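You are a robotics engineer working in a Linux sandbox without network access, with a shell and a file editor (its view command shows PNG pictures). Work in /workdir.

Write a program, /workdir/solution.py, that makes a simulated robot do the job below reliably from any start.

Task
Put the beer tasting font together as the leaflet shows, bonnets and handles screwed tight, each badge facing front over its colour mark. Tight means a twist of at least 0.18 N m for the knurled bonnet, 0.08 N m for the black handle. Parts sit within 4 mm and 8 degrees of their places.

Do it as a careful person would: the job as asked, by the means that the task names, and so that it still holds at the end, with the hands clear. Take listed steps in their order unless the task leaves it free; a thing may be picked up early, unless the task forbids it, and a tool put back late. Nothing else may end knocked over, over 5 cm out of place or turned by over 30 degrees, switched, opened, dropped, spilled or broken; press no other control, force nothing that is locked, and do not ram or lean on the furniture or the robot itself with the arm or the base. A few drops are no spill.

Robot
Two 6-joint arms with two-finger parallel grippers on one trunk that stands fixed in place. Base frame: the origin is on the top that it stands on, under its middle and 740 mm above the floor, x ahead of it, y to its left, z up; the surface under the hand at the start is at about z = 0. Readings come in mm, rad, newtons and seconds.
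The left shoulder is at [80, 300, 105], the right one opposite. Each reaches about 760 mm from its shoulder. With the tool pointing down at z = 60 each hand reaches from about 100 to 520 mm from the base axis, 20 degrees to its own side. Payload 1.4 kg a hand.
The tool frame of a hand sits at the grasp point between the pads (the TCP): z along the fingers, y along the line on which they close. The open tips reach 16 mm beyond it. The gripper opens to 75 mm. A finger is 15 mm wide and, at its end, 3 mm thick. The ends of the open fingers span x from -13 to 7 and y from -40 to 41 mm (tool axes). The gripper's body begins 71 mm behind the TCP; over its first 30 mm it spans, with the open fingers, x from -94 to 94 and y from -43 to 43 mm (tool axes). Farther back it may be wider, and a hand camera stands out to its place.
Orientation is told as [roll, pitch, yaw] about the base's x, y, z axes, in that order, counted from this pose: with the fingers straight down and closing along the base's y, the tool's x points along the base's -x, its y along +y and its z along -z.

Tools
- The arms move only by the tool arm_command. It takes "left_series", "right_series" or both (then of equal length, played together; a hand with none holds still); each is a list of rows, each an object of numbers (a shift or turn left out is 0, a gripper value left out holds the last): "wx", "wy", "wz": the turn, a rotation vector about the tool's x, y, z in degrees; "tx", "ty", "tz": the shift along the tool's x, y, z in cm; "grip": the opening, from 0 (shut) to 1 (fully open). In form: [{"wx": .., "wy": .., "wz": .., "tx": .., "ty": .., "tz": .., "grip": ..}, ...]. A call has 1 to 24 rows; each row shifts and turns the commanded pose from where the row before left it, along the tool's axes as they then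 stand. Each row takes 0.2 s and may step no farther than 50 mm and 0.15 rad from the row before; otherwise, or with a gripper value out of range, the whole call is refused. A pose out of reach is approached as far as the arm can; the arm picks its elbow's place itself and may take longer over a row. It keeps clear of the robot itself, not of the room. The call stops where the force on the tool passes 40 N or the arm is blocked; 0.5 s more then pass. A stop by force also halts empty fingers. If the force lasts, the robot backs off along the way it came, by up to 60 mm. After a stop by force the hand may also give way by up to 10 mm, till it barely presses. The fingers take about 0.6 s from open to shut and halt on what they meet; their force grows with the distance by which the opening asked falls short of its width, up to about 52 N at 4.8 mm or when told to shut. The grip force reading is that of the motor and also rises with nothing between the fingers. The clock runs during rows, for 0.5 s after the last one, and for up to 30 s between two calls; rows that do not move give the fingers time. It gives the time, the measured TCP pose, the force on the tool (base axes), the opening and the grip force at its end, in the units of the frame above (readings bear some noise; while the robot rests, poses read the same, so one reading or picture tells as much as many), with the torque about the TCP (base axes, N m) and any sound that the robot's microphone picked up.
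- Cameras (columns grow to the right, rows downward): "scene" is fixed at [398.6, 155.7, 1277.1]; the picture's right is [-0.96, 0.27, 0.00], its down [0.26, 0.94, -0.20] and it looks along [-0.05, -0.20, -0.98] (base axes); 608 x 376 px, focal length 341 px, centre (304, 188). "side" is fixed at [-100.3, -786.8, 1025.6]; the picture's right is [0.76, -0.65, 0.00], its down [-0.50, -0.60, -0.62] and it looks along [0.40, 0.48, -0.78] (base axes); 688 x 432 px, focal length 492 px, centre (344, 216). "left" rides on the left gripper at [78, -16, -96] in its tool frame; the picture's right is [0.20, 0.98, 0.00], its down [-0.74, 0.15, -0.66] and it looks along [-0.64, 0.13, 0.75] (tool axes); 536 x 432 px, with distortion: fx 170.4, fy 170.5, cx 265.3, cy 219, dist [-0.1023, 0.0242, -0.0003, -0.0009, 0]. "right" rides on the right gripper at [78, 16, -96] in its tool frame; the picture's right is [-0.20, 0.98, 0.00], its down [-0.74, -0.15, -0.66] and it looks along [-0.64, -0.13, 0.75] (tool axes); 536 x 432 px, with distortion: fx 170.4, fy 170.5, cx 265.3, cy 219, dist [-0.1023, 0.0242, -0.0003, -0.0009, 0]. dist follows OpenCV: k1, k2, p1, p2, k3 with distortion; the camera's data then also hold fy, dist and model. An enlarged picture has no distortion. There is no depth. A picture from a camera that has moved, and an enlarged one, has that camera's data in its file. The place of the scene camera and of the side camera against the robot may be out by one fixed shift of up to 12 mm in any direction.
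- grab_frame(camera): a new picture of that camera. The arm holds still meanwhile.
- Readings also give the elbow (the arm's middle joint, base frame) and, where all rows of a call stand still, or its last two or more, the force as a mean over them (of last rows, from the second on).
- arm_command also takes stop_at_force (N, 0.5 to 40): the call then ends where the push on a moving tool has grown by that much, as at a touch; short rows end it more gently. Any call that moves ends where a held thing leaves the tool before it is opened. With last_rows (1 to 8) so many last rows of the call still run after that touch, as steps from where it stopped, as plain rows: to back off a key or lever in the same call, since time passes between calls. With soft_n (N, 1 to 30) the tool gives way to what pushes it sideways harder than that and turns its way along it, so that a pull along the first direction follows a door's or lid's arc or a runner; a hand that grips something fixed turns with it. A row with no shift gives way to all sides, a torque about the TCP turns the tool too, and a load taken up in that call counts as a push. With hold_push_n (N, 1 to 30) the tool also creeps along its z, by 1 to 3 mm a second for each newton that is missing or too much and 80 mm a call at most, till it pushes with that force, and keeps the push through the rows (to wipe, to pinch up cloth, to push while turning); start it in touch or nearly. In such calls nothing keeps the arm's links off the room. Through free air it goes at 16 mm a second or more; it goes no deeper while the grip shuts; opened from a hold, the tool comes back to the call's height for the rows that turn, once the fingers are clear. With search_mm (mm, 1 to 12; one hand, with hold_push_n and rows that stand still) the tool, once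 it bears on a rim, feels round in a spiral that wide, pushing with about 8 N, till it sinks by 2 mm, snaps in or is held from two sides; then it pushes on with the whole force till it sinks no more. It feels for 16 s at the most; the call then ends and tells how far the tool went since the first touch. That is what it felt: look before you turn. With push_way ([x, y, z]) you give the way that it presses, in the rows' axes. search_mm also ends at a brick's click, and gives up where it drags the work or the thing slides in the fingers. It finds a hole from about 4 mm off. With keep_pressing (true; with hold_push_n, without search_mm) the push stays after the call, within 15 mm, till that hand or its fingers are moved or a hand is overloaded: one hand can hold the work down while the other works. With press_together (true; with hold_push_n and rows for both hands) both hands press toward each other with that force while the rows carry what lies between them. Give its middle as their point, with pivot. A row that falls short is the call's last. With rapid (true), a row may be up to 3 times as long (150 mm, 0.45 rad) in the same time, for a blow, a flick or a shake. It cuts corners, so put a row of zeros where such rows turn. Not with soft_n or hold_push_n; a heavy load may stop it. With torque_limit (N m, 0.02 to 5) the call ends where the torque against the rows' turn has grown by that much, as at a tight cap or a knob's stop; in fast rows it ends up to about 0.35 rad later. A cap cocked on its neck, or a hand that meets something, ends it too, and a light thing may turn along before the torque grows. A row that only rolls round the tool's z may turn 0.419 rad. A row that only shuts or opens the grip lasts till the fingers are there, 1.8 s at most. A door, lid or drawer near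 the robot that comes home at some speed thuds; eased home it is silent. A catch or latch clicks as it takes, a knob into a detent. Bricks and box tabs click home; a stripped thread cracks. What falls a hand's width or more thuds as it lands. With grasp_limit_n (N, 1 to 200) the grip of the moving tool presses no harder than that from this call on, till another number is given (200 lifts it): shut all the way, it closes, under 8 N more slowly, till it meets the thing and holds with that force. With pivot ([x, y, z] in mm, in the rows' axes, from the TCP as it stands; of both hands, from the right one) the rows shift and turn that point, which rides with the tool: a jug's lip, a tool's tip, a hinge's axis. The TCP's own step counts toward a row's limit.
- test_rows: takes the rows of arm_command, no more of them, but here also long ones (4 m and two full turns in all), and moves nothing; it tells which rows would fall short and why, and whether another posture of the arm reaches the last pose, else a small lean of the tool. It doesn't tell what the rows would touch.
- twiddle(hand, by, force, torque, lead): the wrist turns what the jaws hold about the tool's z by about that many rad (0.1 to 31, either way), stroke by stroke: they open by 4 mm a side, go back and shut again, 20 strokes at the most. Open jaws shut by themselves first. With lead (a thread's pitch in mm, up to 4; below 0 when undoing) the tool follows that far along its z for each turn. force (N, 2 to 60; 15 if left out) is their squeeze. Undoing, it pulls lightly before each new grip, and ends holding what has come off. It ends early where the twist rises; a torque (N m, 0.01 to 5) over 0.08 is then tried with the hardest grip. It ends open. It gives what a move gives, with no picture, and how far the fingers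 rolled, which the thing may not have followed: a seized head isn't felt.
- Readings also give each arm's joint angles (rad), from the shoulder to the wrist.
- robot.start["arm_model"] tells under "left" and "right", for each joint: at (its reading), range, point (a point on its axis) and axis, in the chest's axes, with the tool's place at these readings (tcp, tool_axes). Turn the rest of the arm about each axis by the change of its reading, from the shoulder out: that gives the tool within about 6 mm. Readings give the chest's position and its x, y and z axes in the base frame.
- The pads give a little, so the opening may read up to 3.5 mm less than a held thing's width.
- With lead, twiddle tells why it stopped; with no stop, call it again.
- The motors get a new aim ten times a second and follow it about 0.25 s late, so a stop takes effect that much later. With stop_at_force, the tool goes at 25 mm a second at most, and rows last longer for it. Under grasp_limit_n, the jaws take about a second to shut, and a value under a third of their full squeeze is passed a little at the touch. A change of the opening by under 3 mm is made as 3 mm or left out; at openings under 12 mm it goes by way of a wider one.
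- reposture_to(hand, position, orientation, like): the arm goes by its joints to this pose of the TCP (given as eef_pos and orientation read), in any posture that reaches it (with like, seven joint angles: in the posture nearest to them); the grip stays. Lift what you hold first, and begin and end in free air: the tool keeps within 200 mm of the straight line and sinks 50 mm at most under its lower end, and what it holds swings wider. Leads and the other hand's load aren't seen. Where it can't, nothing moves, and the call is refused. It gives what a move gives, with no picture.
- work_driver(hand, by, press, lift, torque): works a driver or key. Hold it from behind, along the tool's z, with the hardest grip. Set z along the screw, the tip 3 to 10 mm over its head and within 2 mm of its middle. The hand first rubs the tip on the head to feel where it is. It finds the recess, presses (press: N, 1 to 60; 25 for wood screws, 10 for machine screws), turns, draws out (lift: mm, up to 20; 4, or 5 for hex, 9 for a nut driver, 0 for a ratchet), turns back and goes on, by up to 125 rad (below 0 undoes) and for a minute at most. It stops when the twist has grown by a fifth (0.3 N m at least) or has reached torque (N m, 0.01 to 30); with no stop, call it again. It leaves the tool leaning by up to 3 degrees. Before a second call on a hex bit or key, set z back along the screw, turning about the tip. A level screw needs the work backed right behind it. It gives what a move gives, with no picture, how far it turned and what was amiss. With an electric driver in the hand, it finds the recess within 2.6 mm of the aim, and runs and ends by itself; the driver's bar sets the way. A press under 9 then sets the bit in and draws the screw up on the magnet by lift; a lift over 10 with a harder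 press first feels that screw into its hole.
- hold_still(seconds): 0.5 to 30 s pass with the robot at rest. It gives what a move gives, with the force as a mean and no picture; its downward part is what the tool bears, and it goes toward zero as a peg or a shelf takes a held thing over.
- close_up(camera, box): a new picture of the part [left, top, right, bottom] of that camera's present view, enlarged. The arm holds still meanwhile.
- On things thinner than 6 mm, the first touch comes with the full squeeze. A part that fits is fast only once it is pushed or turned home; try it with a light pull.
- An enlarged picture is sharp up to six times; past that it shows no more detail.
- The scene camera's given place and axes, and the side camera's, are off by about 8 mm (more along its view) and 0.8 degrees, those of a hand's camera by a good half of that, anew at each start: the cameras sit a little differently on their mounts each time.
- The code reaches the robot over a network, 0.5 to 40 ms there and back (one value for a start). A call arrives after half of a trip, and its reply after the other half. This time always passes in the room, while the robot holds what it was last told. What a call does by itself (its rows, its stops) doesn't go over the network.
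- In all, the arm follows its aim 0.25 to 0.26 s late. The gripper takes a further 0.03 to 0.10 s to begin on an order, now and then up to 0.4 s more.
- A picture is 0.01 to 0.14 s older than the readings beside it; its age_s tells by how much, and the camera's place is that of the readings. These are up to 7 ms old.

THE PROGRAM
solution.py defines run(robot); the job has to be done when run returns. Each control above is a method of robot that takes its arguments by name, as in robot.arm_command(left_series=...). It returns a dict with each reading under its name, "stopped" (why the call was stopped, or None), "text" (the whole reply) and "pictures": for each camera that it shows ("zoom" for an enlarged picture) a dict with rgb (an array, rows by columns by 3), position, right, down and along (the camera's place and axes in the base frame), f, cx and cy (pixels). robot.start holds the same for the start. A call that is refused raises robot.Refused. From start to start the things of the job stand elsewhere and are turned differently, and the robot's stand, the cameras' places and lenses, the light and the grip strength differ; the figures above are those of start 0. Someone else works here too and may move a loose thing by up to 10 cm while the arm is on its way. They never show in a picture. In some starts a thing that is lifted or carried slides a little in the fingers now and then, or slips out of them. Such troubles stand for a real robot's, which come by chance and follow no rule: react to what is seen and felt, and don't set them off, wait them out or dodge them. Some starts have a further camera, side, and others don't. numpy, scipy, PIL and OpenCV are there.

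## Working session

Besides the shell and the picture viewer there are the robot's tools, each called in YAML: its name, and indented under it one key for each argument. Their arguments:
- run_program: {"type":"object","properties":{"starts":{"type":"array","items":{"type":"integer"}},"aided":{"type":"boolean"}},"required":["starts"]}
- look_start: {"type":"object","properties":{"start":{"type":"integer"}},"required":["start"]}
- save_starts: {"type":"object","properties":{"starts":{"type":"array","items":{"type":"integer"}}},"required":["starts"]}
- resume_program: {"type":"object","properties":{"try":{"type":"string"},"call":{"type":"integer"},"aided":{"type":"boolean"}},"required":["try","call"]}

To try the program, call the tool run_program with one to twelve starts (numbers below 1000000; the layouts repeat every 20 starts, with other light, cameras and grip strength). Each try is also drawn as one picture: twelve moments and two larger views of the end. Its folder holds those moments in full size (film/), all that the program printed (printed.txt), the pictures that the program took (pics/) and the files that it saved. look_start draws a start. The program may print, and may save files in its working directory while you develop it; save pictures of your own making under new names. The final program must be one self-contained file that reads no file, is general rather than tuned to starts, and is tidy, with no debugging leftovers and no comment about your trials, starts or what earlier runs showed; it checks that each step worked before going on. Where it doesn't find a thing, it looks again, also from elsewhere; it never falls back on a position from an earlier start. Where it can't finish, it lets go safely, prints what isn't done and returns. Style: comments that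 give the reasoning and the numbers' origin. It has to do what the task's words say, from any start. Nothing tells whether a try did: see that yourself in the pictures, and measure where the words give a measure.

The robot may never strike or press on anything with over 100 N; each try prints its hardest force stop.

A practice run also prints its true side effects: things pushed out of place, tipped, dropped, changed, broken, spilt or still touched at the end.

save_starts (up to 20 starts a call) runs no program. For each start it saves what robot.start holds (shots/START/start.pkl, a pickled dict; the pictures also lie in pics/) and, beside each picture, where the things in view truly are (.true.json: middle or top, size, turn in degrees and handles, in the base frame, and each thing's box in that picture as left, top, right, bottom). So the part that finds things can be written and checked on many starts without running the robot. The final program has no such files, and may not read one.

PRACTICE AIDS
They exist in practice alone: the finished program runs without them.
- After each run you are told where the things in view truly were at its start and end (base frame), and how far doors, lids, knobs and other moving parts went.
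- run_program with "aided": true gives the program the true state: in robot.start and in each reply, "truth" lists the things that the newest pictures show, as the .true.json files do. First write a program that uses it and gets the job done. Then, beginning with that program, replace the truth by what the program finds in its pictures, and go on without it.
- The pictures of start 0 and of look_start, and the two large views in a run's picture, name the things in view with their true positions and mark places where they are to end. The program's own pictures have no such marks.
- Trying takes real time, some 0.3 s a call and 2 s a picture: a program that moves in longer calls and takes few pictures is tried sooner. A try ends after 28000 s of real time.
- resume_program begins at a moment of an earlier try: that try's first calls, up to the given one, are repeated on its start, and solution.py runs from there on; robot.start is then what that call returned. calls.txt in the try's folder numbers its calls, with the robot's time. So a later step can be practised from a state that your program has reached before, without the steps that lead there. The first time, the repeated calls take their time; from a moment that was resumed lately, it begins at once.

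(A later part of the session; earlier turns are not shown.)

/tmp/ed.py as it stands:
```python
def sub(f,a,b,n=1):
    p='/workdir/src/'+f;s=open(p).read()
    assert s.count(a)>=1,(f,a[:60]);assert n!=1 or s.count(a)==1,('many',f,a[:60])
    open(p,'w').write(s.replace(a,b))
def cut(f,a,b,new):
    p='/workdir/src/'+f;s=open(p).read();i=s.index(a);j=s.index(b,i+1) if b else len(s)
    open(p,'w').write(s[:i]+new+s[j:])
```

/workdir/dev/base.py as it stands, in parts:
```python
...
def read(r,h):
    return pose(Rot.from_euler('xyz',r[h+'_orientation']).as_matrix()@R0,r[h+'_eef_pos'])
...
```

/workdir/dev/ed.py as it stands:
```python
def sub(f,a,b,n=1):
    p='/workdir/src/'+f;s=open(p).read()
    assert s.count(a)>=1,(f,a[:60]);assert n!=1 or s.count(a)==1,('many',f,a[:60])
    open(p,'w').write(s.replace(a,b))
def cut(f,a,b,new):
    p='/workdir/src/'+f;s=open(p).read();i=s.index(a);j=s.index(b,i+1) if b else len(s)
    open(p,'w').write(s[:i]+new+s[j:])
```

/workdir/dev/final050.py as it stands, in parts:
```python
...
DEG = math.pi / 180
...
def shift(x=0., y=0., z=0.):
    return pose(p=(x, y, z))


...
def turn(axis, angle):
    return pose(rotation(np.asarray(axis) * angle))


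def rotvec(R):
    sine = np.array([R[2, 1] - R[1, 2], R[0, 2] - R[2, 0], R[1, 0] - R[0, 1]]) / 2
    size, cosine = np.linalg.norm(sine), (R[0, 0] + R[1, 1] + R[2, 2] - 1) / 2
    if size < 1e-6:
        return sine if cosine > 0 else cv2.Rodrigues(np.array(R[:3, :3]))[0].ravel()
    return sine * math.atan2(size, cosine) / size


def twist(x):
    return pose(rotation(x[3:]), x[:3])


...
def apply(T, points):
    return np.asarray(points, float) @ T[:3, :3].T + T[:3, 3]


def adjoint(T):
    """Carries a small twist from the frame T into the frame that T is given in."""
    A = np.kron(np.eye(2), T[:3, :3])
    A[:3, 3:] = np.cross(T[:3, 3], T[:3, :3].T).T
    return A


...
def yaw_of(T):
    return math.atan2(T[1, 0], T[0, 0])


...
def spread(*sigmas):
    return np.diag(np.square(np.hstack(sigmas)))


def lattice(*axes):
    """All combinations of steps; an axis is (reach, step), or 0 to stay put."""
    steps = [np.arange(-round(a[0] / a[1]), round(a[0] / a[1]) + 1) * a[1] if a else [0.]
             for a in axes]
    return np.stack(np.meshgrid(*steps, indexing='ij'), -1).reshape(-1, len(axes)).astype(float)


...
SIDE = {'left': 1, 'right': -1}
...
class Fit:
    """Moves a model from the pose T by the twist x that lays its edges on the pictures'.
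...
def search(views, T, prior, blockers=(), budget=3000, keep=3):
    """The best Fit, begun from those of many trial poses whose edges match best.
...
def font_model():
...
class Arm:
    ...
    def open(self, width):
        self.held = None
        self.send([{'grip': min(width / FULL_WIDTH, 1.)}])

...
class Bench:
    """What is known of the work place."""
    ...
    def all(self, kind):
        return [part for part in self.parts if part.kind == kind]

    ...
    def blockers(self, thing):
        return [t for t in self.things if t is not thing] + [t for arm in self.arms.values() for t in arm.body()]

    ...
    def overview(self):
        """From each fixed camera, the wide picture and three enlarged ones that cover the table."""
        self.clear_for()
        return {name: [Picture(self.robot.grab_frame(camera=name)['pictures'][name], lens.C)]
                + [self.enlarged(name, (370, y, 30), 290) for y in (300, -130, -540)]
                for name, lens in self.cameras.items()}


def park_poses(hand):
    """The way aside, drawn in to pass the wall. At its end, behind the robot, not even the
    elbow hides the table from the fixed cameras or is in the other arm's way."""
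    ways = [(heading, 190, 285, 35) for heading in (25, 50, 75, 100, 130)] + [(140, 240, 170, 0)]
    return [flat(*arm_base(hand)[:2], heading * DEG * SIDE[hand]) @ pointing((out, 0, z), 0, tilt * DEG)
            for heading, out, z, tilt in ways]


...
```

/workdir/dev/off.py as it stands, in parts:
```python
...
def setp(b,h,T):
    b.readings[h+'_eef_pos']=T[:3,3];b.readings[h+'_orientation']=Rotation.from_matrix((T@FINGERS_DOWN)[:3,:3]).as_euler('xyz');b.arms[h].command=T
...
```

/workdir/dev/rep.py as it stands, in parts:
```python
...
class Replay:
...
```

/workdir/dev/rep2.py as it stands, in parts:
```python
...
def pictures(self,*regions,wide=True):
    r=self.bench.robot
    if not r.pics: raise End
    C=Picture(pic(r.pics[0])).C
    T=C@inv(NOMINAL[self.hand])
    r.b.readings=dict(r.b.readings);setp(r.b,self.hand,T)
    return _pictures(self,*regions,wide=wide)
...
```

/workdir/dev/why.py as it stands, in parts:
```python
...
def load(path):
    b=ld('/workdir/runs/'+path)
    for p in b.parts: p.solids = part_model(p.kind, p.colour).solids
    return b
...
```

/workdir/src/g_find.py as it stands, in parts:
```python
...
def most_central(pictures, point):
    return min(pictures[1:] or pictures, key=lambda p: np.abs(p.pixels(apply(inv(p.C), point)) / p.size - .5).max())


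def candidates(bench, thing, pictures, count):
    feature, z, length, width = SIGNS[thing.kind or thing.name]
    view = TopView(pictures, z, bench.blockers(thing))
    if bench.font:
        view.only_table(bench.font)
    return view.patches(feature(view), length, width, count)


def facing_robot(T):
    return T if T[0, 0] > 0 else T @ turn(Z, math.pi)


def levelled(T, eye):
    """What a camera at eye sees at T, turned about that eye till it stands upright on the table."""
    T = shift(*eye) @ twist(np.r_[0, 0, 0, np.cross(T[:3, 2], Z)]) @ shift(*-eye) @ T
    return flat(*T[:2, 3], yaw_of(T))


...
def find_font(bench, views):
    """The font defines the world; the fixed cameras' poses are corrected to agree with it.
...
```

View /tmp/m.png

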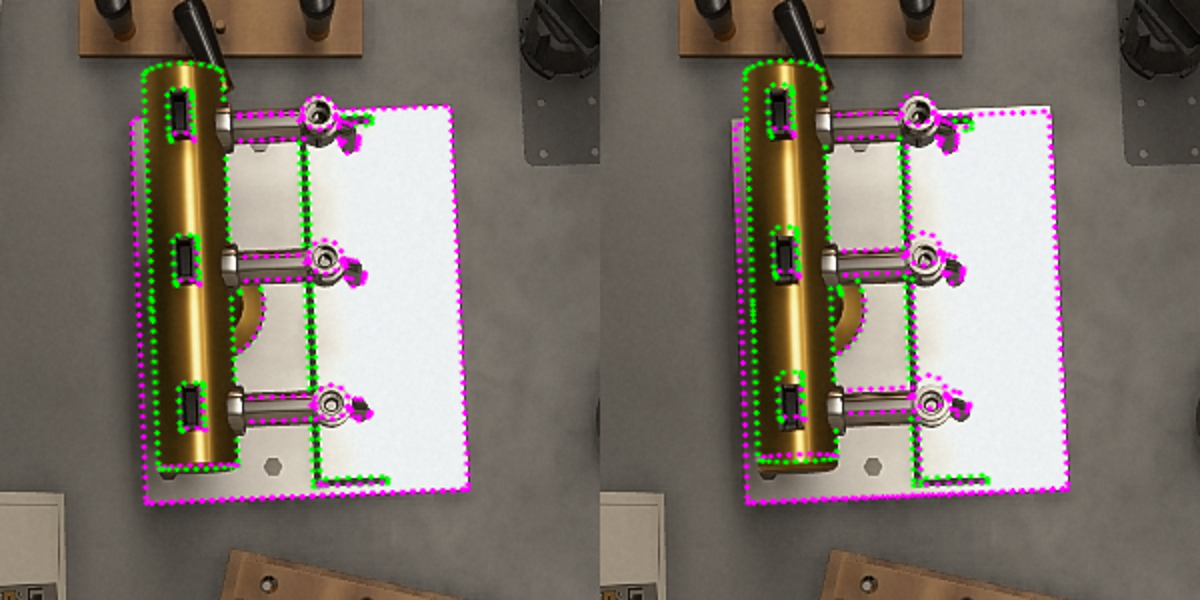

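```bash
cd /workdir; cat mk; wc -l src/*.py; cat src/g_find.py
```

```text
#!/bin/sh
cd /workdir
if [ "$1" = final ]; then python dev/strip.py | grep -v 'UNDEFINED top'; cp final.py solution.py; else cat src/*.py dev/harness.py "$@" > solution.py; fi
python -m py_compile solution.py
   196 src/a_geom.py
   481 src/b_vision.py
    89 src/c_models.py
   143 src/d_hand.py
   376 src/e_arm.py
   147 src/f_bench.py
   190 src/g_find.py
   292 src/g_hunt.py
   144 src/h_plan.py
   303 src/i_skills.py
   347 src/j_job.py
  2708 total


# ======================================================================== finding things

class TopView:
    """Pictures from one camera laid onto the level plane at height z, in cells of CELL mm.
    Colours are relative to the table's, which fills most of the area that the arms reach."""

    CELL, CORNER, SIZE = 2.5, np.array([40., -900.]), (272, 624)

    def __init__(self, pictures, z, blockers):
        self.cells = self.CORNER + self.CELL * np.indices(self.SIZE).transpose(1, 2, 0)
        points, eye = np.dstack([self.cells, np.full(self.SIZE, z)]), pictures[0].C[:3, 3]
        self.rgb, self.seen = np.zeros(points.shape, np.float32), np.zeros(self.SIZE, bool)
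        for picture in pictures:
            local = apply(inv(picture.C), points)
            shown = picture.shows(local)
            image = picture.blurred(.7)
            layer = cv2.remap(image, picture.pixels(local).astype(np.float32), None, cv2.INTER_LINEAR)
            both = shown & self.seen
            gain = np.median((self.rgb[both] + 1) / (layer[both] + 1), axis=0) if both.any() else 1
            self.rgb[shown], self.seen = (layer * gain)[shown], self.seen | shown
        sights = (points[::2, ::2] - eye).reshape(-1, 3)
        hidden = np.any([thing.hides(eye, sights) for thing in blockers], 0).reshape(-1, self.SIZE[1] // 2)
        self.seen &= cv2.dilate(np.kron(hidden, np.ones((2, 2))), np.ones((3, 3))) == 0
        self.rgb = np.where(self.seen[..., None], self.rgb / np.median(self.rgb[self.seen], axis=0), 1)

    def warmth(self):
        return (self.rgb[..., 0] - self.rgb[..., 2]) / (self.rgb.sum(2) + .5)

    def darkness(self):
        """The tray's glossy floor can be as light as the table, so gaps of its width are filled."""
        dark = -np.log(self.rgb.max(2).clip(.25, 1.1))
        disc = cv2.getStructuringElement(cv2.MORPH_ELLIPSE, (23, 23))
        return (dark + cv2.morphologyEx(dark, cv2.MORPH_CLOSE, disc)) / 2

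    def stripes(self):
        grey = np.log(self.rgb.mean(2) + .2)
        return np.abs(grey - cv2.GaussianBlur(grey, (0, 0), 1.5))

    def oddness(self, size):
        """How far each colour is from the usual one within size mm."""
        image = np.uint8((np.log(self.rgb + .15) * 60 + 140).clip(0, 255))
        usual = cv2.medianBlur(image, 2 * round(size / self.CELL) + 1)
        return (np.linalg.norm(image - usual.astype(float), axis=2) / 60).clip(max=1.2)

    def change(self, earlier):
        return np.linalg.norm(np.log((self.rgb + .15) / (earlier.rgb + .15)), axis=2) + ~earlier.seen

    def only_near(self, point, reach):
        self.seen &= np.linalg.norm(self.cells - point[:2], axis=2) < reach

    def only_table(self, font):
        """The table ends some 750 mm to each side of the font, and 210 mm behind it."""
        off = self.cells - font.T[:2, 3]
        self.seen &= (off[..., 0] < 200) & (np.abs(off[..., 1]) < 740)

    def patches(self, feature, length, width, count):
        """Level poses of the rectangles in which the feature most exceeds that all round them."""
        step = min(.3, .35 * width / length, 20 / length)
        yaws = np.linspace(0, math.pi, round(math.pi / step), endpoint=False)
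        offsets = lattice(*[(math.hypot(length, width) / 2 + 12, self.CELL)] * 2)
        side, scores = math.isqrt(len(offsets)), []
        layers = np.dstack([feature * self.seen, self.seen]).astype(np.float32)
        for yaw in yaws:
            beyond = (np.abs(offsets @ rotation(yaw * Z)[:2, :2]) - [length / 2, width / 2]).max(1).reshape(side, side)
            inner, outer = (cv2.filter2D(layers, -1, mask / mask.sum(), borderType=cv2.BORDER_CONSTANT)
                            for mask in (beyond < 0, (beyond > 2) & (beyond < 12)))
            scores.append((inner[..., 0] / (inner[..., 1] + .1) - outer[..., 0] / (outer[..., 1] + .01))
                          * np.sqrt(outer[..., 1].clip(0)))
        best, turned_by, found = np.max(scores, 0), yaws[np.argmax(scores, 0)], []
        for _ in range(count):
            cell = np.unravel_index(best.argmax(), self.SIZE)
            found.append(flat(*(self.CORNER + self.CELL * np.array(cell)), turned_by[cell]))
            cv2.circle(best, (int(cell[1]), int(cell[0])), round(.6 * max(width, length / 2) / self.CELL), -9, -1)
        return found


# What tells a thing from above: a feature, and the height, length and width of its patch.
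SIGNS = {'font': (TopView.warmth, 170, 264, 53), 'parts board': (TopView.warmth, 10, 219, 129),
         'handle board': (TopView.warmth, 10, 219, 129), 'tray': (TopView.darkness, 20, 269, 55),
         'grid': (TopView.stripes, 14, 270, 56)}
LEVEL_DOUBT = spread(7, 7, 2, .004, .004, .05)


def most_central(pictures, point):
    return min(pictures[1:] or pictures, key=lambda p: np.abs(p.pixels(apply(inv(p.C), point)) / p.size - .5).max())


def candidates(bench, thing, pictures, count):
    feature, z, length, width = SIGNS[thing.kind or thing.name]
    view = TopView(pictures, z, bench.blockers(thing))
    if bench.font:
        view.only_table(bench.font)
    return view.patches(feature(view), length, width, count)


def facing_robot(T):
    return T if T[0, 0] > 0 else T @ turn(Z, math.pi)


def levelled(T, eye):
    """What a camera at eye sees at T, turned about that eye till it stands upright on the table."""
    T = shift(*eye) @ twist(np.r_[0, 0, 0, np.cross(T[:3, 2], Z)]) @ shift(*-eye) @ T
    return flat(*T[:2, 3], yaw_of(T))


def fit_font(bench, font, pictures, trials):
    """The font's best fit in one fixed camera's pictures. The taps and the header settle it at
    first; the camera's tilt then shifts the plate against them, by 3 mm a degree."""
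    fit, blockers, taps = None, bench.blockers(font), shift(z=180)
    for T, (widened, effort) in itertools.product(trials, ((1, {}), (3, dict(budget=15000, keep=6)))):
        if not fit or fit.score < .58:
            other = search([(most_central(pictures, T[:3, 3]), font.solids)], T,
                           widened * spread(9, 9, 12, .012, .012, .04), blockers, **effort)
            fit = max(other, fit or other, key=lambda fit: fit.merit)
    views = [(most_central(pictures, fit.T[:3, 3]), font.solids)]
    prior = adjoint(taps) @ spread(2, 2, 12, .02, .02, .006) @ adjoint(taps).T
    tilted = [Fit(views, fit.T @ taps @ twist(tilt) @ inv(taps), prior, (8, 6, FINE_REACH, FINE_REACH), blockers)
              for tilt in lattice(0, 0, 0, (.075, .025), (.075, .025), 0)]
    return max([fit] + tilted, key=lambda fit: fit.merit)


def find_font(bench, views):
    """The font defines the world; the fixed cameras' poses are corrected to agree with it.
    A camera's error in tilt, which shifts things by 2 cm a degree, shows as a lean of the font.
    A camera that does not show the font well is not used."""
    font, fits, places = font_model(), {}, {}
    for camera, pictures in views.items():
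        trials = [facing_robot(T @ turn(Z, math.pi / 2)) for T in candidates(bench, font, pictures, 2)]
        fits[camera] = fit_font(bench, font, pictures, trials + list(places.values()))
        places[camera] = levelled(fits[camera].T, pictures[0].C[:3, 3])
        bench.note(camera, font, [most_central(pictures, fits[camera].T[:3, 3])], fits[camera])
    best = max(fits, key=lambda camera: fits[camera].merit)
    if fits[best].score < .45:
        raise Failed('the font is not to be seen')
    # The two cameras err independently, so where both fit well the truth is likeliest halfway.
    good = [places[camera] for camera in fits if camera == best or fits[camera].score > .65]
    bench.font = font
    bench.put(font, between(good[0], good[-1], .5))
    bench.wall.T = shift(y=max(font.T[1, 3], bench.wall.T[1, 3]))
    for camera, fit in fits.items():
        bench.cameras[camera].C[:] = font.T @ inv(fit.T) @ bench.cameras[camera].C
        if fit.score < .45:
            del bench.cameras[camera], views[camera]


def find_leaflets(bench, views):
    """The two cards stand behind the work. They matter only as things not to knock over."""
    fits = [(search([(pictures[0], card.solids) for pictures in views.values()], flat(580, y, yaw),
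                    spread(45, 60, 5, .01, .01, .07), bench.blockers(card), keep=1), card)
            for card in map(leaflet_model, (420, 297)) for y in (-550, -350, -100, 150, 350) for yaw in (-.2, 0, .2)]
    while fits:
        fit, card = max(fits, key=lambda pair: pair[0].hits * pair[0].score)
        card.T = flat(*fit.T[:2, 3], yaw_of(fit.T))
        bench.note('scene', card, [*views.values()][0][:1], fit)
        bench.things.append(card)
        fits = [(f, c) for f, c in fits if c is not card and abs(f.T[1, 3] - fit.T[1, 3]) > 340]


def find(bench, thing, views):
    """Looks for a board, the tray or the grid on the table. Returns whether it was found."""
    # The washers tell the two boards apart.
    fits, washers = [], [Ring((x, 0, 23), Z, 10.45, WHITE, 3.) for x in (-75, 0, 75) if thing.name == 'parts board']
    others = [other for other in bench.things if other is not thing and other.kind not in PATCHES]
    for pictures in views.values():
        for T in candidates(bench, thing, pictures, 4):
            if all(math.dist(T[:2, 3], other.centre()[:2]) > 70 for other in others):
                shown = [(most_central(p, T[:3, 3]), thing.solids + washers) for p in views.values()]
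                fits.append((search(shown, facing_robot(T), LEVEL_DOUBT, bench.blockers(thing), keep=2), shown))
    if not fits:
        return False
    fit, shown = max(fits, key=lambda pair: pair[0].hits * pair[0].score ** 2)
    bench.note('scene', thing, [p for p, _ in shown], fit)
    if fit.score < .45:
        return False
    bench.put(thing, flat(*fit.T[:2, 3], yaw_of(fit.T)), FOUND_DOUBT)
    return True


def survey(bench):
    for arm in bench.arms.values():
        start, s = arm.tool()[:3, 3], SIDE[arm.hand]
        # The hands start over the low things; back and outward leads away from the font.
        arm.glide(pointing(start + [-50, 25 * s, 35], 0, 12 * DEG), *park_poses(arm.hand))
    views = bench.earlier = bench.overview()
    find_font(bench, views)
    find_leaflets(bench, views)
    for thing in bench.boards + bench.all('tray') + bench.all('grid'):
        find(bench, thing, views)
```

```bash
cd /workdir; cat dev/q1.py; cat dev/q4.py; ls -d */ | head -30
```

```text
exec(open('/workdir/dev/rep.py').read())
import sys
for run in sys.argv[1:]:
    r=Replay(run);r.calls=None;b=r.b=Bench(r);NN[0]=0
    for h in SIDE: setp(b,h,park_poses(h)[-1])
    views=b.overview();C0={n:c.C.copy() for n,c in b.cameras.items()}
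    print(run,end='');t=time.time()
    find_font(b,views)
    print(' ->',b.font.T[:2,3].round(0),round(yaw_of(b.font.T)/DEG,1),[(n,(c.C[:3,3]-C0[n][:3,3]).round(0),(rotvec(c.C[:3,:3]@C0[n][:3,:3].T)/DEG).round(1)) for n,c in b.cameras.items()],round(time.time()-t))
    if 0:
        for thing in b.boards + b.all('tray') + b.all('grid'):
            find(b, thing, views); print(thing.name, thing.T[:2,3].round(0), round(yaw_of(thing.T)/DEG,1))
exec(open('/workdir/dev/rep.py').read())
r=Replay(sys.argv[1]);r.calls=None;b=r.b=Bench(r)
for h in SIDE: setp(b,h,park_poses(h)[-1])
views=b.overview();font=font_model();pictures=views['scene'];bl=b.blockers(font)
T=facing_robot(candidates(b,font,pictures,2)[0]@turn(Z,math.pi/2))
vs=[(most_central(pictures,T[:3,3]),font.solids)]
def show(n,f): print(n,f.T[:3,3].round(0),apply(f.T,(0,0,180)).round(0),(rotvec(f.T[:3,:3])/DEG).round(1),round(f.score,2),round(f.hits),round(f.merit),levelled(f.T,pictures[0].C[:3,3])[:2,3].round(0))
fit=search(vs,T,spread(9,9,12,.012,.012,.04),bl);show('first',fit)
taps=shift(z=180);prior = adjoint(taps) @ spread(2, 2, 12, .02, .02, .006) @ adjoint(taps).T
fs=[Fit(vs, fit.T @ taps @ twist(t) @ inv(taps), prior, (8, 6, 4, 4), bl) for t in lattice(0, 0, 0, (.1, .025), (.05, .025), 0)]
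for f in sorted(fs,key=lambda f:-f.merit)[:3]: show('a',f)
prior = adjoint(taps) @ spread(4, 4, 20, .02, .02, .01) @ adjoint(taps).T
fs=[search(vs, fit.T @ taps @ twist(t) @ inv(taps), prior, bl,budget=500,keep=1) for t in lattice(0, 0, 0, (.075, .025), (.05, .025), 0)]
for f in sorted(fs,key=lambda f:-f.merit)[:3]: show('b',f)
cv2.imwrite(f'/tmp/n{sys.argv[1][:3]}.png',draw(vs[0][0],[(font.solids,max(fs,key=lambda f:f.merit).T)],bl)[...,::-1])
__pycache__/
dev/
pics/
runs/
shots/
src/
start0/
```

```bash
cd /workdir; cat dev/rep.py | head -60; grep -n "def search" -A48 src/b_vision.py; grep -n "class Fit" -A75 src/b_vision.py; ls runs | tail -18
```

```text
# offline replay of a run's replies, whatever the calls ask
exec(open('/workdir/dev/off.py').read())
import json,traceback
from PIL import Image
def pic(f):
    d=json.load(open(f[:-4]+'.json'));d['rgb']=np.array(Image.open(f).convert('RGB'));return d
class End(BaseException): pass
class Replay:
    class Refused(Exception): pass
    def __init__(s,run):
        s.d=glob.glob(f'/workdir/runs/{run}*')[0];k=int(s.d.split('start')[-1]);s.n=0
        s.start=dict(pickle.load(open(f'/workdir/shots/{k if os.path.exists(f"/workdir/shots/{k}") else k%20}/start.pkl','rb')))
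        s.start['pictures']={f.split('_')[-1][:-4]:pic(f) for f in sorted(glob.glob(s.d+'/pics/000_*.png'),key=lambda f:'side' in f)}
        s.calls=pickle.load(open(s.d+'/calls.pkl','rb')) if os.path.exists(s.d+'/calls.pkl') else None
        s.pics=sorted([f for f in glob.glob(s.d+'/pics/*.png') if '/000_' not in f],key=lambda f:int(f.split('/')[-1].split('_')[0]))
    def __getattr__(s,k):
        def call(**kw):
            if s.calls is None:
                if k=='arm_command':
                    r=dict(s.b.readings);s.b.readings=r
                    for h in SIDE: setp(s.b,h,s.b.arms[h].command)
                    r['stopped']=None;return r
                r={}
            else:
                if s.n>=len(s.calls): raise End
                _,kk,_,r=s.calls[s.n];s.n+=1
                if kk!=k: raise End(f'call {s.n}: {k} asked, {kk} recorded')
            if k in('grab_frame','close_up'):
                if not s.pics: raise End
                r=dict(r,pictures={'zoom' if k=='close_up' else kw['camera']:pic(s.pics.pop(0))})
            return r
        return call
src=open('/workdir/dev/harness.py').read()
exec(src[src.index('def draw'):src.index('NOTES')])
def LOG(*a): print(*a,flush=True)
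def truth(*a): pass
def checkpoint(b): pass
SHOW=[];NN=[0]
def note(self,camera,thing,pictures,fit):
    NN[0]+=1;print(f' #{NN[0]}{thing.name[:3]}{min(fit.score,fit.all_round):.2f}/{fit.hits:.0f}^{np.abs(fit.x[:3]).max():.0f}'.replace('0.','.',1),end='',flush=True)
    if NN[0] in SHOW: cv2.imwrite(f'/tmp/n{NN[0]}.jpg',np.hstack([draw(p,[(thing.solids,fit.T)],self.blockers(thing))[:376] for p in pictures])[...,::-1])
Bench.note=note
def replay(run):
    r=Replay(run);r.b=Bench(r);NN[0]=0;return r.b
425:def search(views, T, prior, blockers=(), budget=3000, keep=3):
426-    """The best Fit, begun from those of many trial poses whose edges match best.
427-
428-    The trials fill the prior out to 2.7 sigma, most densely where the pictures change most, and
429-    3 mm at least, by which the play in a joint can shift the view. A narrow picture joins the
430-    trials only if no wider one from its camera is there."""
431-    root, seen = np.linalg.cholesky(prior + spread([1.2] * 3, [0] * 3)), []
432-    for picture, solids in views:
433-        if not any(p.C is picture.C and p.f < picture.f for p, _ in views):
434-            e = seen_edges(picture, solids, T, blockers)
435-            e = e[np.linspace(0, len(e) - 1, min(len(e), 200)).astype(int)]
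436-            if len(e) > 4:
437-                uv, normal, _ = edge_pixels(picture, e, inv(picture.C) @ T)
438-                seen.append((picture, e, normal, edge_rates(picture, e, inv(picture.C) @ T, uv, normal)))
439-    if not seen:
440-        return Fit(views, T, prior, (FINE_REACH,), blockers)
441-    rates = np.concatenate([rate * 1000 / picture.f for picture, _, _, rate in seen]) @ root
442-    squares, ways = np.linalg.eigh(rates.T @ rates / len(rates))
443-    motion, step = np.sqrt(squares.clip(min=1e-9)), max(3., 1500 / max(p.f for p, *_ in seen))
444-    while np.prod(2 * np.floor(2.7 * motion / step) + 1) > 2 * budget:
445-        step *= 1.1
446-    trials = lattice(*[(math.floor(2.7 * m / step), 1) for m in motion])
447-    trials = trials[np.linalg.norm(trials * step / motion, axis=1) < 2.9]
448-    twists = (trials * step / motion) @ (root @ ways).T
449-    scores = sum(edge_scores(*view[:3], T, twists, step) for view in seen)
450-    reaches = np.geomspace(2.5 * step, FINE_REACH, 6)
451-    fits = [Fit(views, T, prior, reaches, blockers)] if keep > 2 else []
452-    while len(fits) < keep and np.isfinite(scores.max()):
453-        fits.append(Fit(views, T, prior, reaches, blockers, twists[scores.argmax()]))
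454-        scores[np.abs(trials - trials[scores.argmax()]).max(1) < 2] = -np.inf
455-    best = max(fits, key=lambda fit: fit.merit - .5 * fit.x @ np.linalg.solve(prior, fit.x))
456-    best.heed([m for p, solids in views for solid in solids for m in solid.measures(p, best.T, blockers)])
457-    return best
458-
459-
460-def slid(views, fit, blockers, least):
461-    """Long edges fit nearly as well when they are shifted along x, so shifts of up to 10 cm are
462-    tried. Returns the one that is clearly better than the fit and scores least, or 0."""
463-    prior = spread(4, .7, .7, .003, .003, .003)
464-    fits = [Fit(views, fit.T @ shift(x), prior, (16, 8, FINE_REACH), blockers) for x in range(-100, 101, 8)]
465-    best = max(fits, key=lambda other: other.merit)
466-    better = best.score > max(least, fit.score - .05) and best.merit > 1.15 * fit.merit + 6
467-    return (inv(fit.T) @ best.T)[0, 3] if better else 0.
468-
469-
470-def edge_scores(picture, e, normal, T, twists, step):
471-    """For each twist, the contrast across the edge points, in a picture blurred to the step."""
472-    gradients = picture.gradients(round(max(1., .7 * step * picture.f / 1000), 1))
473-    scores = []
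368:class Fit:
369-    """Moves a model from the pose T by the twist x that lays its edges on the pictures'.
370-
371-    views pairs each picture with the model's solids, and prior is the covariance of x. reaches
372-    are the shrinking distances (mrad of view) within which edges are sought. hits counts the
373-    edge points found and score is their share. all_round is that share with all sides of the
374-    outline counting alike, so that two parallel lines do not pass for a pin. merit ranks fits:
375-    an edge point that is missing counts half as much against one as a hit counts for it."""
376-
377-    def __init__(self, views, T, prior, reaches, blockers=(), start=None):
378-        self.x = np.zeros(6) if start is None else np.array(start, float)
379-        self.T, self.cov = T @ twist(self.x), prior
380-        stiffness = np.linalg.inv(prior)
381-        for k, reach in enumerate(reaches):
382-            if k in (0, len(reaches) // 2):
383-                edges = [(p, seen_edges(p, solids, self.T, blockers)) for p, solids in views]
384-            found = [self._search(p, e, reach) for p, e in edges if len(e) > 2]
385-            if not found:
386-                self.score = self.all_round = self.hits = self.merit = 0.
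387-                return
388-            self._step(*map(np.concatenate, zip(*found)), stiffness)
389-            self.T = T @ twist(self.x)
390-
391-    def _search(self, picture, e, reach):
392-        to_camera, reach = inv(picture.C) @ self.T, max(1.5, reach * picture.f / 1000)
393-        uv, normal, tangent = edge_pixels(picture, e, to_camera)
394-        side = np.round(np.arctan2(*normal.T) * 4 / math.pi).astype(int) % 8
395-        return (edge_rates(picture, e, to_camera, uv, normal), e[:, WEIGHT], np.full(len(e), reach), side,
396-                *edge_candidates(picture, uv, normal, tangent, e[:, LOOK], reach))
397-
398-    def _step(self, J, weight, reach, side, offsets, contrasts, stiffness):
399-        """Robust least squares, in which each point takes its likeliest candidate anew.
400-        A contrast of 0.008 is the cameras' grain; from 0.05 on an edge is plain."""
401-        d, rows = np.zeros(6), np.arange(len(J))
402-        for width in np.outer((.6, .6, .3, .3, .3, .3), reach):
403-            errors = offsets - (J @ d)[:, None]
404-            pick = (np.minimum(contrasts, .12) * np.exp(-.5 * (errors / width[:, None]) ** 2)).argmax(1)
405-            error, contrast = errors[rows, pick], contrasts[rows, pick] - .008
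406-            w = weight * np.clip(contrast / .04, 0, 1) / (4 * width * (1 + (error / width) ** 2)) ** 2
407-            self.cov = np.linalg.inv(J.T @ (J * w[:, None]) + stiffness)
408-            d = self.cov @ (J.T @ (offsets[rows, pick] * w) - stiffness @ self.x)
409-        self.x = untwist(twist(self.x) @ twist(d))
410-        found = np.clip(contrast / .02, 0, 1) * np.exp(-.5 * (error / np.maximum(.7, reach / 3)) ** 2)
411-        self.hits = weight @ found
412-        self.score, self.merit = self.hits / weight.sum(), self.hits - weight.sum() / 3
413-        evened = weight / (np.bincount(side, weight)[side] + .03 * weight.sum())
414-        self.all_round = evened @ found / evened.sum()
415-
416-    def heed(self, measures):
417-        """Takes in further measures, each good to 1.3 mm."""
418-        d = np.zeros(6)
419-        for offset, rate in measures:
420-            gain = self.cov @ rate / (rate @ self.cov @ rate + 1.3 ** 2)
421-            d, self.cov = d + gain * (offset - rate @ d), self.cov - np.outer(gain, rate @ self.cov)
422-        self.x, self.T = untwist(twist(self.x) @ twist(d)), self.T @ twist(d)
423-
424-
425-def search(views, T, prior, blockers=(), budget=3000, keep=3):
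426-    """The best Fit, begun from those of many trial poses whose edges match best.
427-
428-    The trials fill the prior out to 2.7 sigma, most densely where the pictures change most, and
429-    3 mm at least, by which the play in a joint can shift the view. A narrow picture joins the
430-    trials only if no wider one from its camera is there."""
431-    root, seen = np.linalg.cholesky(prior + spread([1.2] * 3, [0] * 3)), []
432-    for picture, solids in views:
433-        if not any(p.C is picture.C and p.f < picture.f for p, _ in views):
434-            e = seen_edges(picture, solids, T, blockers)
435-            e = e[np.linspace(0, len(e) - 1, min(len(e), 200)).astype(int)]
436-            if len(e) > 4:
437-                uv, normal, _ = edge_pixels(picture, e, inv(picture.C) @ T)
438-                seen.append((picture, e, normal, edge_rates(picture, e, inv(picture.C) @ T, uv, normal)))
439-    if not seen:
440-        return Fit(views, T, prior, (FINE_REACH,), blockers)
441-    rates = np.concatenate([rate * 1000 / picture.f for picture, _, _, rate in seen]) @ root
442-    squares, ways = np.linalg.eigh(rates.T @ rates / len(rates))
443-    motion, step = np.sqrt(squares.clip(min=1e-9)), max(3., 1500 / max(p.f for p, *_ in seen))
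048_start109
048_start117
048_start118
049_start109
050_start125
050_start128
050_start129
050_start131
050_start134
050_start137
050_start138
050_start140
050_start141
050_start145
050_start147
050_start149
051_start129
051_start138
```

```bash
cd /workdir; export OMP_NUM_THREADS=1; (time python dev/q4.py 051_start138) 2>&1 | tail -12
```

```text
first [ 373. -184.   10.] [ 374. -184.  190.] [-0.   0.4  2.5] 0.61 259 117 [ 382. -183.]
a [ 372. -185.   12.] [ 374. -183.  192.] [-0.9  0.7  2.5] 0.64 271 130 [ 386. -166.]
a [ 372. -186.   11.] [ 375. -182.  191.] [-1.   0.9  2.5] 0.64 269 128 [ 391. -165.]
a [ 373. -185.   12.] [ 374. -182.  192.] [-0.9  0.3  2.4] 0.63 268 127 [ 380. -165.]
b [ 373. -185.   20.] [ 373. -179.  200.] [-2.   0.1  2.4] 0.68 288 146 [ 374. -143.]
b [ 373. -185.   17.] [ 374. -179.  197.] [-1.9  0.5  2.4] 0.66 277 137 [ 383. -145.]
b [ 372. -185.   14.] [ 374. -181.  194.] [-1.2  0.6  2.5] 0.66 278 137 [ 386. -160.]

real	0m6.812s
user	0m6.655s
sys	0m0.117s
```

```bash
cd /workdir; export OMP_NUM_THREADS=1; cat > dev/q5.py <<'E'
exec(open('/workdir/dev/rep.py').read())
r=Replay(sys.argv[1]);r.calls=None;b=r.b=Bench(r)
for h in SIDE: setp(b,h,park_poses(h)[-1])
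views=b.overview();font=font_model();pictures=views['scene'];bl=b.blockers(font)
T=facing_robot(candidates(b,font,pictures,2)[0]@turn(Z,math.pi/2))
vs=[(most_central(pictures,T[:3,3]),font.solids)];eye=pictures[0].C[:3,3]
def show(n,f): print(n,f.T[:3,3].round(0),apply(f.T,(0,0,180)).round(0),(rotvec(f.T[:3,:3])/DEG).round(1),round(f.score,2),round(f.hits),round(f.merit),levelled(f.T,pictures[0].C[:3,3])[:2,3].round(0))
fit=search(vs,T,spread(9,9,12,.012,.012,.04),bl);show('first',fit)
def askew(T,eye,tilt,z):
    sight=apply(T,(0,0,z))-eye; S=twist(tilt)@turn(Z,yaw_of(T))
    return shift(*(eye+sight*(z-eye[2])/(sight@S[:3,2])))@S@shift(z=-z)
for z in (180,90,0):
  taps=shift(z=z);prior = adjoint(taps) @ spread(3, 3, 10, .015, .015, .006) @ adjoint(taps).T
  t=time.time()
  fs=[Fit(vs, askew(fit.T,eye,t,z), prior, (8, 6, 4, 4), bl) for t in lattice(0, 0, 0, (.075, .025), (.075, .025), 0)]
  for f in sorted(fs,key=lambda f:-f.merit)[:2]: show(f'a{z} {time.time()-t:.0f}',f)
  t=time.time();prior = adjoint(taps) @ spread(5, 5, 10, .015, .015, .01) @ adjoint(taps).T
  fs=[search(vs, askew(fit.T,eye,t,z), prior, bl,budget=500,keep=1) for t in lattice(0, 0, 0, (.075, .025), (.075, .025), 0)]
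  for f in sorted(fs,key=lambda f:-f.merit)[:2]: show(f'b{z} {time.time()-t:.0f}',f)
E
python dev/q5.py 051_start138 > /tmp/a.txt 2>&1 & python dev/q5.py 050_start138 > /tmp/b.txt 2>&1; wait; cat /tmp/a.txt /tmp/b.txt
```

```text
first [ 373. -184.   10.] [ 374. -184.  190.] [-0.   0.4  2.5] 0.61 259 117 [ 382. -183.]
a180 2 [ 373. -186.   11.] [ 374. -182.  191.] [-1.   0.5  2.5] 0.64 270 130 [ 384. -163.]
a180 2 [ 372. -186.    7.] [ 375. -183.  187.] [-1.   1.1  2.5] 0.62 259 121 [ 395. -164.]
b180 3 [ 373. -185.   30.] [ 372. -172.  209.] [-3.9 -0.3  2.5] 0.78 322 184 [ 365. -101.]
b180 3 [ 373. -185.   26.] [ 373. -173.  205.] [-3.8  0.1  2.4] 0.74 313 172 [ 373. -104.]
a90 2 [ 373. -185.   30.] [ 372. -172.  210.] [-4.1 -0.3  2.5] 0.78 323 185 [365. -97.]
a90 2 [ 373. -185.   27.] [ 373. -172.  206.] [-4.1  0.   2.5] 0.76 323 182 [372. -98.]
b90 3 [ 373. -184.   29.] [ 372. -170.  208.] [-4.5 -0.3  2.5] 0.77 319 182 [364. -89.]
b90 3 [ 373. -185.   24.] [ 373. -172.  203.] [-4.2  0.1  2.5] 0.75 319 178 [373. -94.]
a0 2 [ 373. -184.   29.] [ 372. -170.  208.] [-4.5 -0.3  2.5] 0.77 327 185 [365. -89.]
a0 2 [ 373. -184.   24.] [ 373. -171.  203.] [-4.3  0.1  2.5] 0.74 313 173 [373. -93.]
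b0 3 [ 373. -184.   29.] [ 372. -170.  208.] [-4.5 -0.3  2.5] 0.77 318 181 [364. -88.]
b0 3 [ 373. -185.   24.] [ 373. -171.  203.] [-4.3  0.1  2.5] 0.75 317 176 [373. -92.]
first [ 372. -173.   10.] [ 373. -174.  190.] [0.1 0.4 2.4] 0.61 256 116 [ 380. -176.]
a180 2 [ 373. -184.   28.] [ 372. -170.  208.] [-4.5 -0.3  2.4] 0.78 320 183 [364. -88.]
a180 2 [ 373. -185.   23.] [ 373. -171.  203.] [-4.3  0.1  2.4] 0.75 316 175 [374. -93.]
b180 3 [ 373. -184.   29.] [ 372. -170.  208.] [-4.6 -0.3  2.4] 0.78 320 183 [364. -88.]
b180 3 [ 373. -185.   24.] [ 373. -171.  203.] [-4.3  0.1  2.4] 0.75 316 175 [374. -93.]
a90 2 [ 372. -179.   18.] [ 373. -170.  198.] [-2.8  0.3  2.4] 0.61 255 115 [ 378. -119.]
a90 2 [ 372. -181.   12.] [ 375. -172.  192.] [-2.8  1.   2.5] 0.6 253 113 [ 392. -119.]
b90 3 [ 373. -184.   29.] [ 372. -170.  209.] [-4.6 -0.3  2.5] 0.77 330 188 [364. -86.]
b90 3 [ 373. -184.   25.] [ 373. -170.  204.] [-4.5  0.1  2.5] 0.75 319 177 [372. -88.]
a0 2 [ 372. -175.    5.] [ 374. -175.  185.] [-0.   0.5  2.4] 0.59 249 108 [ 383. -175.]
a0 2 [ 372. -176.    1.] [ 376. -176.  181.] [-0.   1.2  2.5] 0.59 245 106 [ 399. -175.]
b0 3 [ 372. -185.   16.] [ 374. -172.  196.] [-4.1  0.8  2.5] 0.67 284 143 [388. -97.]
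b0 3 [ 373. -181.   26.] [ 373. -169.  205.] [-3.7  0.1  2.5] 0.66 281 140 [ 373. -101.]
```

```bash
cd /workdir; export OMP_NUM_THREADS=1; cat > /tmp/e.py <<'E'
exec(open('/workdir/dev/ed.py').read())
cut('g_find.py','def fit_font(bench','def find_font(bench','''def askew(T, eye, tilt):
    """How an upright font that shows where T does would seem to stand, were the camera at eye
    tilted by that twist: leaning, and lifted or sunk with the table. Its middle is 90 mm up."""
    sight, lean = apply(T, (0, 0, 90)) - eye, twist(tilt) @ turn(Z, yaw_of(T))
    return shift(*(eye + sight * (90 - eye[2]) / (sight @ lean[:3, 2]))) @ lean @ shift(z=-90)


def fit_font(bench, font, pictures, trials):
    """The font's best fit in one fixed camera's pictures. A tilt of the camera shifts the taps
    against the plate by 3 mm a degree, so that only one of them would fit: tilts out to five times
    the stated error are tried as well."""
    fit, blockers, middle = None, bench.blockers(font), adjoint(shift(z=90))
    for T, (widened, effort) in itertools.product(trials, ((1, {}), (3, dict(budget=15000, keep=6)))):
        if not fit or fit.score < .58:
            other = search([(most_central(pictures, T[:3, 3]), font.solids)], T,
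                           widened * spread(9, 9, 12, .012, .012, .04), blockers, **effort)
            fit = max(other, fit or other, key=lambda fit: fit.merit)
    views, eye = [(most_central(pictures, fit.T[:3, 3]), font.solids)], pictures[0].C[:3, 3]
    prior = middle @ spread(5, 5, 10, .015, .015, .01) @ middle.T
    tilted = [search(views, askew(fit.T, eye, tilt), prior, blockers, budget=500, keep=1)
              for tilt in lattice(0, 0, 0, (.075, .025), (.075, .025), 0)]
    return max([fit] + tilted, key=lambda fit: fit.merit)


''')
E
python /tmp/e.py; ./mk; (python dev/q1.py 050_start138 051_start138 050_start125 050_start128 050_start129 050_start131 050_start134 > /tmp/a.txt 2>&1 & python dev/q1.py 050_start137 050_start140 050_start141 050_start145 050_start147 050_start149 051_start129 > /tmp/b.txt 2>&1; wait); cat /tmp/a.txt /tmp/b.txt | cut -c1-230
```

```text
050_start138 #1fon.73/330^10 #2fon.68/188^4 -> [362. -86.] 2.1 [('scene', array([ -0.,   0., -11.]), array([ 4.6,  0.4, -0.4])), ('side', array([ 7., -6., -5.]), array([-0. , -0.1,  0.4]))] 12
051_start138 #1fon.74/319^10 #2fon.69/190^5 -> [362. -88.] 2.0 [('scene', array([ -1.,   2., -10.]), array([ 4.5,  0.4, -0.4])), ('side', array([ 8., -7., -6.]), array([-0. , -0.2,  0.4]))] 11
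050_start125 #1fon.74/350^2 #2fon.77/385^4 -> [ 445. -135.] 0.4 [('scene', array([-10.,   5.,  -2.]), array([1.1, 0.1, 0.2])), ('side', array([ 7., -5., -3.]), array([ 0. , -0.2, -0.2]))] 13
050_start128 #1fon.77/377^2 #2fon.78/331^7 -> [447. -54.] 0.2 [('scene', array([ 2., -4., -3.]), array([0.5, 0.8, 0.1])), ('side', array([-4.,  5., -8.]), array([ 0.2, -0. , -0.1]))] 13
050_start129 #1fon.76/357^8 #2fon.88/461^5 -> [ 443. -155.] 0.1 [('scene', array([ -1.,   3., -10.]), array([ 0. , -0.2, -0.2])), ('side', array([-1., -4., -1.]), array([ 0. , -0.2,  0.2]))] 12
050_start131 #1fon.71/304^2 #2fon.81/444^6 -> [394. -58.] -0.3 [('scene', array([ 0., -7.,  2.]), array([-0.1,  1.1, -0.3])), ('side', array([-1.,  3., -7.]), array([-0.1, -0.1,  0.3]))] 11
050_start134 #1fon.78/366^5 #2fon.86/436^3 -> [ 444. -146.] -0.1 [('scene', array([-0., -1., -8.]), array([ 0.7, -0.1,  0.1])), ('side', array([-1.,  1., -2.]), array([ 0.2,  0.1, -0.1]))] 13
050_start137 #1fon.88/421^1 #2fon.78/414^15 -> [ 445. -151.] -0.3 [('scene', array([-4.,  6., -5.]), array([ 0. , -0.3, -0.2])), ('side', array([  4.,  -5., -15.]), array([-0.1, -0.1,  0.2]))] 13
050_start140 #1fon.80/368^9 #2fon.85/431^14 -> [ 451. -154.] -0.4 [('scene', array([  3.,  -1., -10.]), array([ 0.1, -0.2,  0.4])), ('side', array([-12.,   2., -15.]), array([ 0.3,  0.4, -0.4]))] 12
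050_start141 #1fon.81/386^1 #2fon.82/393^8 -> [ 446. -163.] 0.0 [('scene', array([-1.,  7., -6.]), array([-0.7, -0.1, -0.2])), ('side', array([  3.,  -9., -11.]), array([ 0.2, -0. ,  0.2]))] 13
050_start145 #1fon.83/388^3 #2fon.85/438^15 -> [ 438. -139.] 0.0 [('scene', array([ 7.,  2., -9.]), array([-0.9,  0.5, -0.1])), ('side', array([-5., -2., -8.]), array([0.1, 0.2, 0.1]))] 12
050_start147 #1fon.76/365^11 #2fon.73/369^5 -> [383. -98.] -0.2 [('scene', array([ -2.,  -1., -13.]), array([-0. , -0.2,  0.3])), ('side', array([ 1., -3., -6.]), array([ 0.2,  0. , -0.3]))] 11
050_start149 #1fon.78/344^2 #2fon.86/477^1 -> [ 442. -155.] -0.0 [('scene', array([-9.,  0., -4.]), array([ 0. , -0.7,  0.1])), ('side', array([  9.,   1., -10.]), array([ 0.1,  0.3, -0.1]))] 11
051_start129 #1fon.76/358^8 #2fon.88/461^5 -> [ 443. -155.] 0.1 [('scene', array([ -1.,   3., -10.]), array([ 0. , -0.2, -0.2])), ('side', array([-1., -4., -1.]), array([ 0. , -0.2,  0.2]))] 13
```

```bash
cd /workdir; for r in 125 128 129 131 134 137 140 141 145 147 149; do k=$((r%20)); python - <<E
import json,glob
f=glob.glob('/workdir/shots/$k/pics/000_scene*.true.json') or glob.glob('/workdir/shots/$k/*scene*.true.json')
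d=json.load(open(f[0]));d=d if isinstance(d,list) else d.get('things',d)
for t in d:
    if 'font' in str(t.get('name',''))and 'leaf' not in t['name']: print($r,{k:v for k,v in t.items() if k in('name','middle','top','turn')})
E
done 2>&1 | cut -c1-200 | head -30
```

```text
(no output)
```

```bash
cd /workdir; ls shots/5 shots/5/pics | head -20; python - <<E
import json,glob
for r in (138,125,128,129,131,134,137,140,141,145,147,149):
    f=glob.glob(f'/workdir/shots/{r%20}/**/*scene*true.json',recursive=True)
    d=json.load(open(f[0]))
    if r==138: print(str(d)[:600])
    d=d if isinstance(d,list) else [dict(v,name=k) for k,v in d.items()] if all(isinstance(v,dict) for v in d.values()) else sum([v for v in d.values() if isinstance(v,list)],[])
    print(r,[(t['name'],t.get('middle',t.get('top'))) for t in d if isinstance(t,dict) and 'tray' not in t['name'] and ('font' in t['name'] or 'tower' in t['name'])][:2])
E
```

```text
shots/5:
pics
start.pkl

shots/5/pics:
000_left.json
000_left.png
000_left.true.json
000_right.json
000_right.png
000_right.true.json
000_scene.json
000_scene.png
000_scene.true.json
000_side.json
000_side.png
000_side.true.json
{'time_s': 0.0, 'things': [{'name': 'ball pin', 'centre': [161.0, 152.0, 43.0], 'size': [14.0, 14.0, 66.0], 'yaw': -105.0, 'tilt': 0, 'foot_top_z': [10.0, 76.0]}, {'name': 'nylon washer', 'centre': [173.0, 196.0, 21.0], 'size': [21.0, 21.0, 5.0], 'yaw': -105.0, 'tilt': 0, 'foot_top_z': [18.0, 23.0], 'box': [240, 114, 247, 120]}, {'name': 'yellow beer badge', 'centre': [323.0, -388.0, 48.0], 'size': [58.0, 8.0, 76.0], 'yaw': -92.0, 'tilt': 0, 'foot_top_z': [10.0, 86.0], 'box': [368, 251, 379, 271]}, {'name': 'ball pin', 'centre': [234.0, 133.0, 43.0], 'size': [14.0, 14.0, 66.0], 'yaw': -105.0, 
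138 []
125 []
128 []
129 []
131 []
134 []
137 []
140 []
141 []
145 []
147 []
149 []
```

```bash
cd /workdir; ./mk final; wc -l solution.py; cp solution.py dev/final052.py; grep -n "open(\|pickle\|truth\|start [0-9]\|LOG\|\.note(" solution.py | head; ls runs/050_start149 runs/050_start149/film
```

```text
unused local hides {'eye'}
unused local measures {'T', 'blockers', 'picture'}
unused local edges {'eye'}
2673 solution.py
1047:    def open(self, width):
1421:        arm.open(width)
1569:    # The two cameras err independently, so where both fit well the truth is likeliest halfway.
2117:    arm.open(opening)
2335:            arm.open(grasp.opening)
runs/050_start149:
calls.txt
film
film.png
pics
printed.txt
solution.py

runs/050_start149/film:
00_0s.png
01_64s.png
02_117s.png
03_170s.png
04_269s.png
05_425s.png
06_651s.png
07_859s.png
08_1057s.png
09_1236s.png
10_1524s.png
11_1879s.png
```

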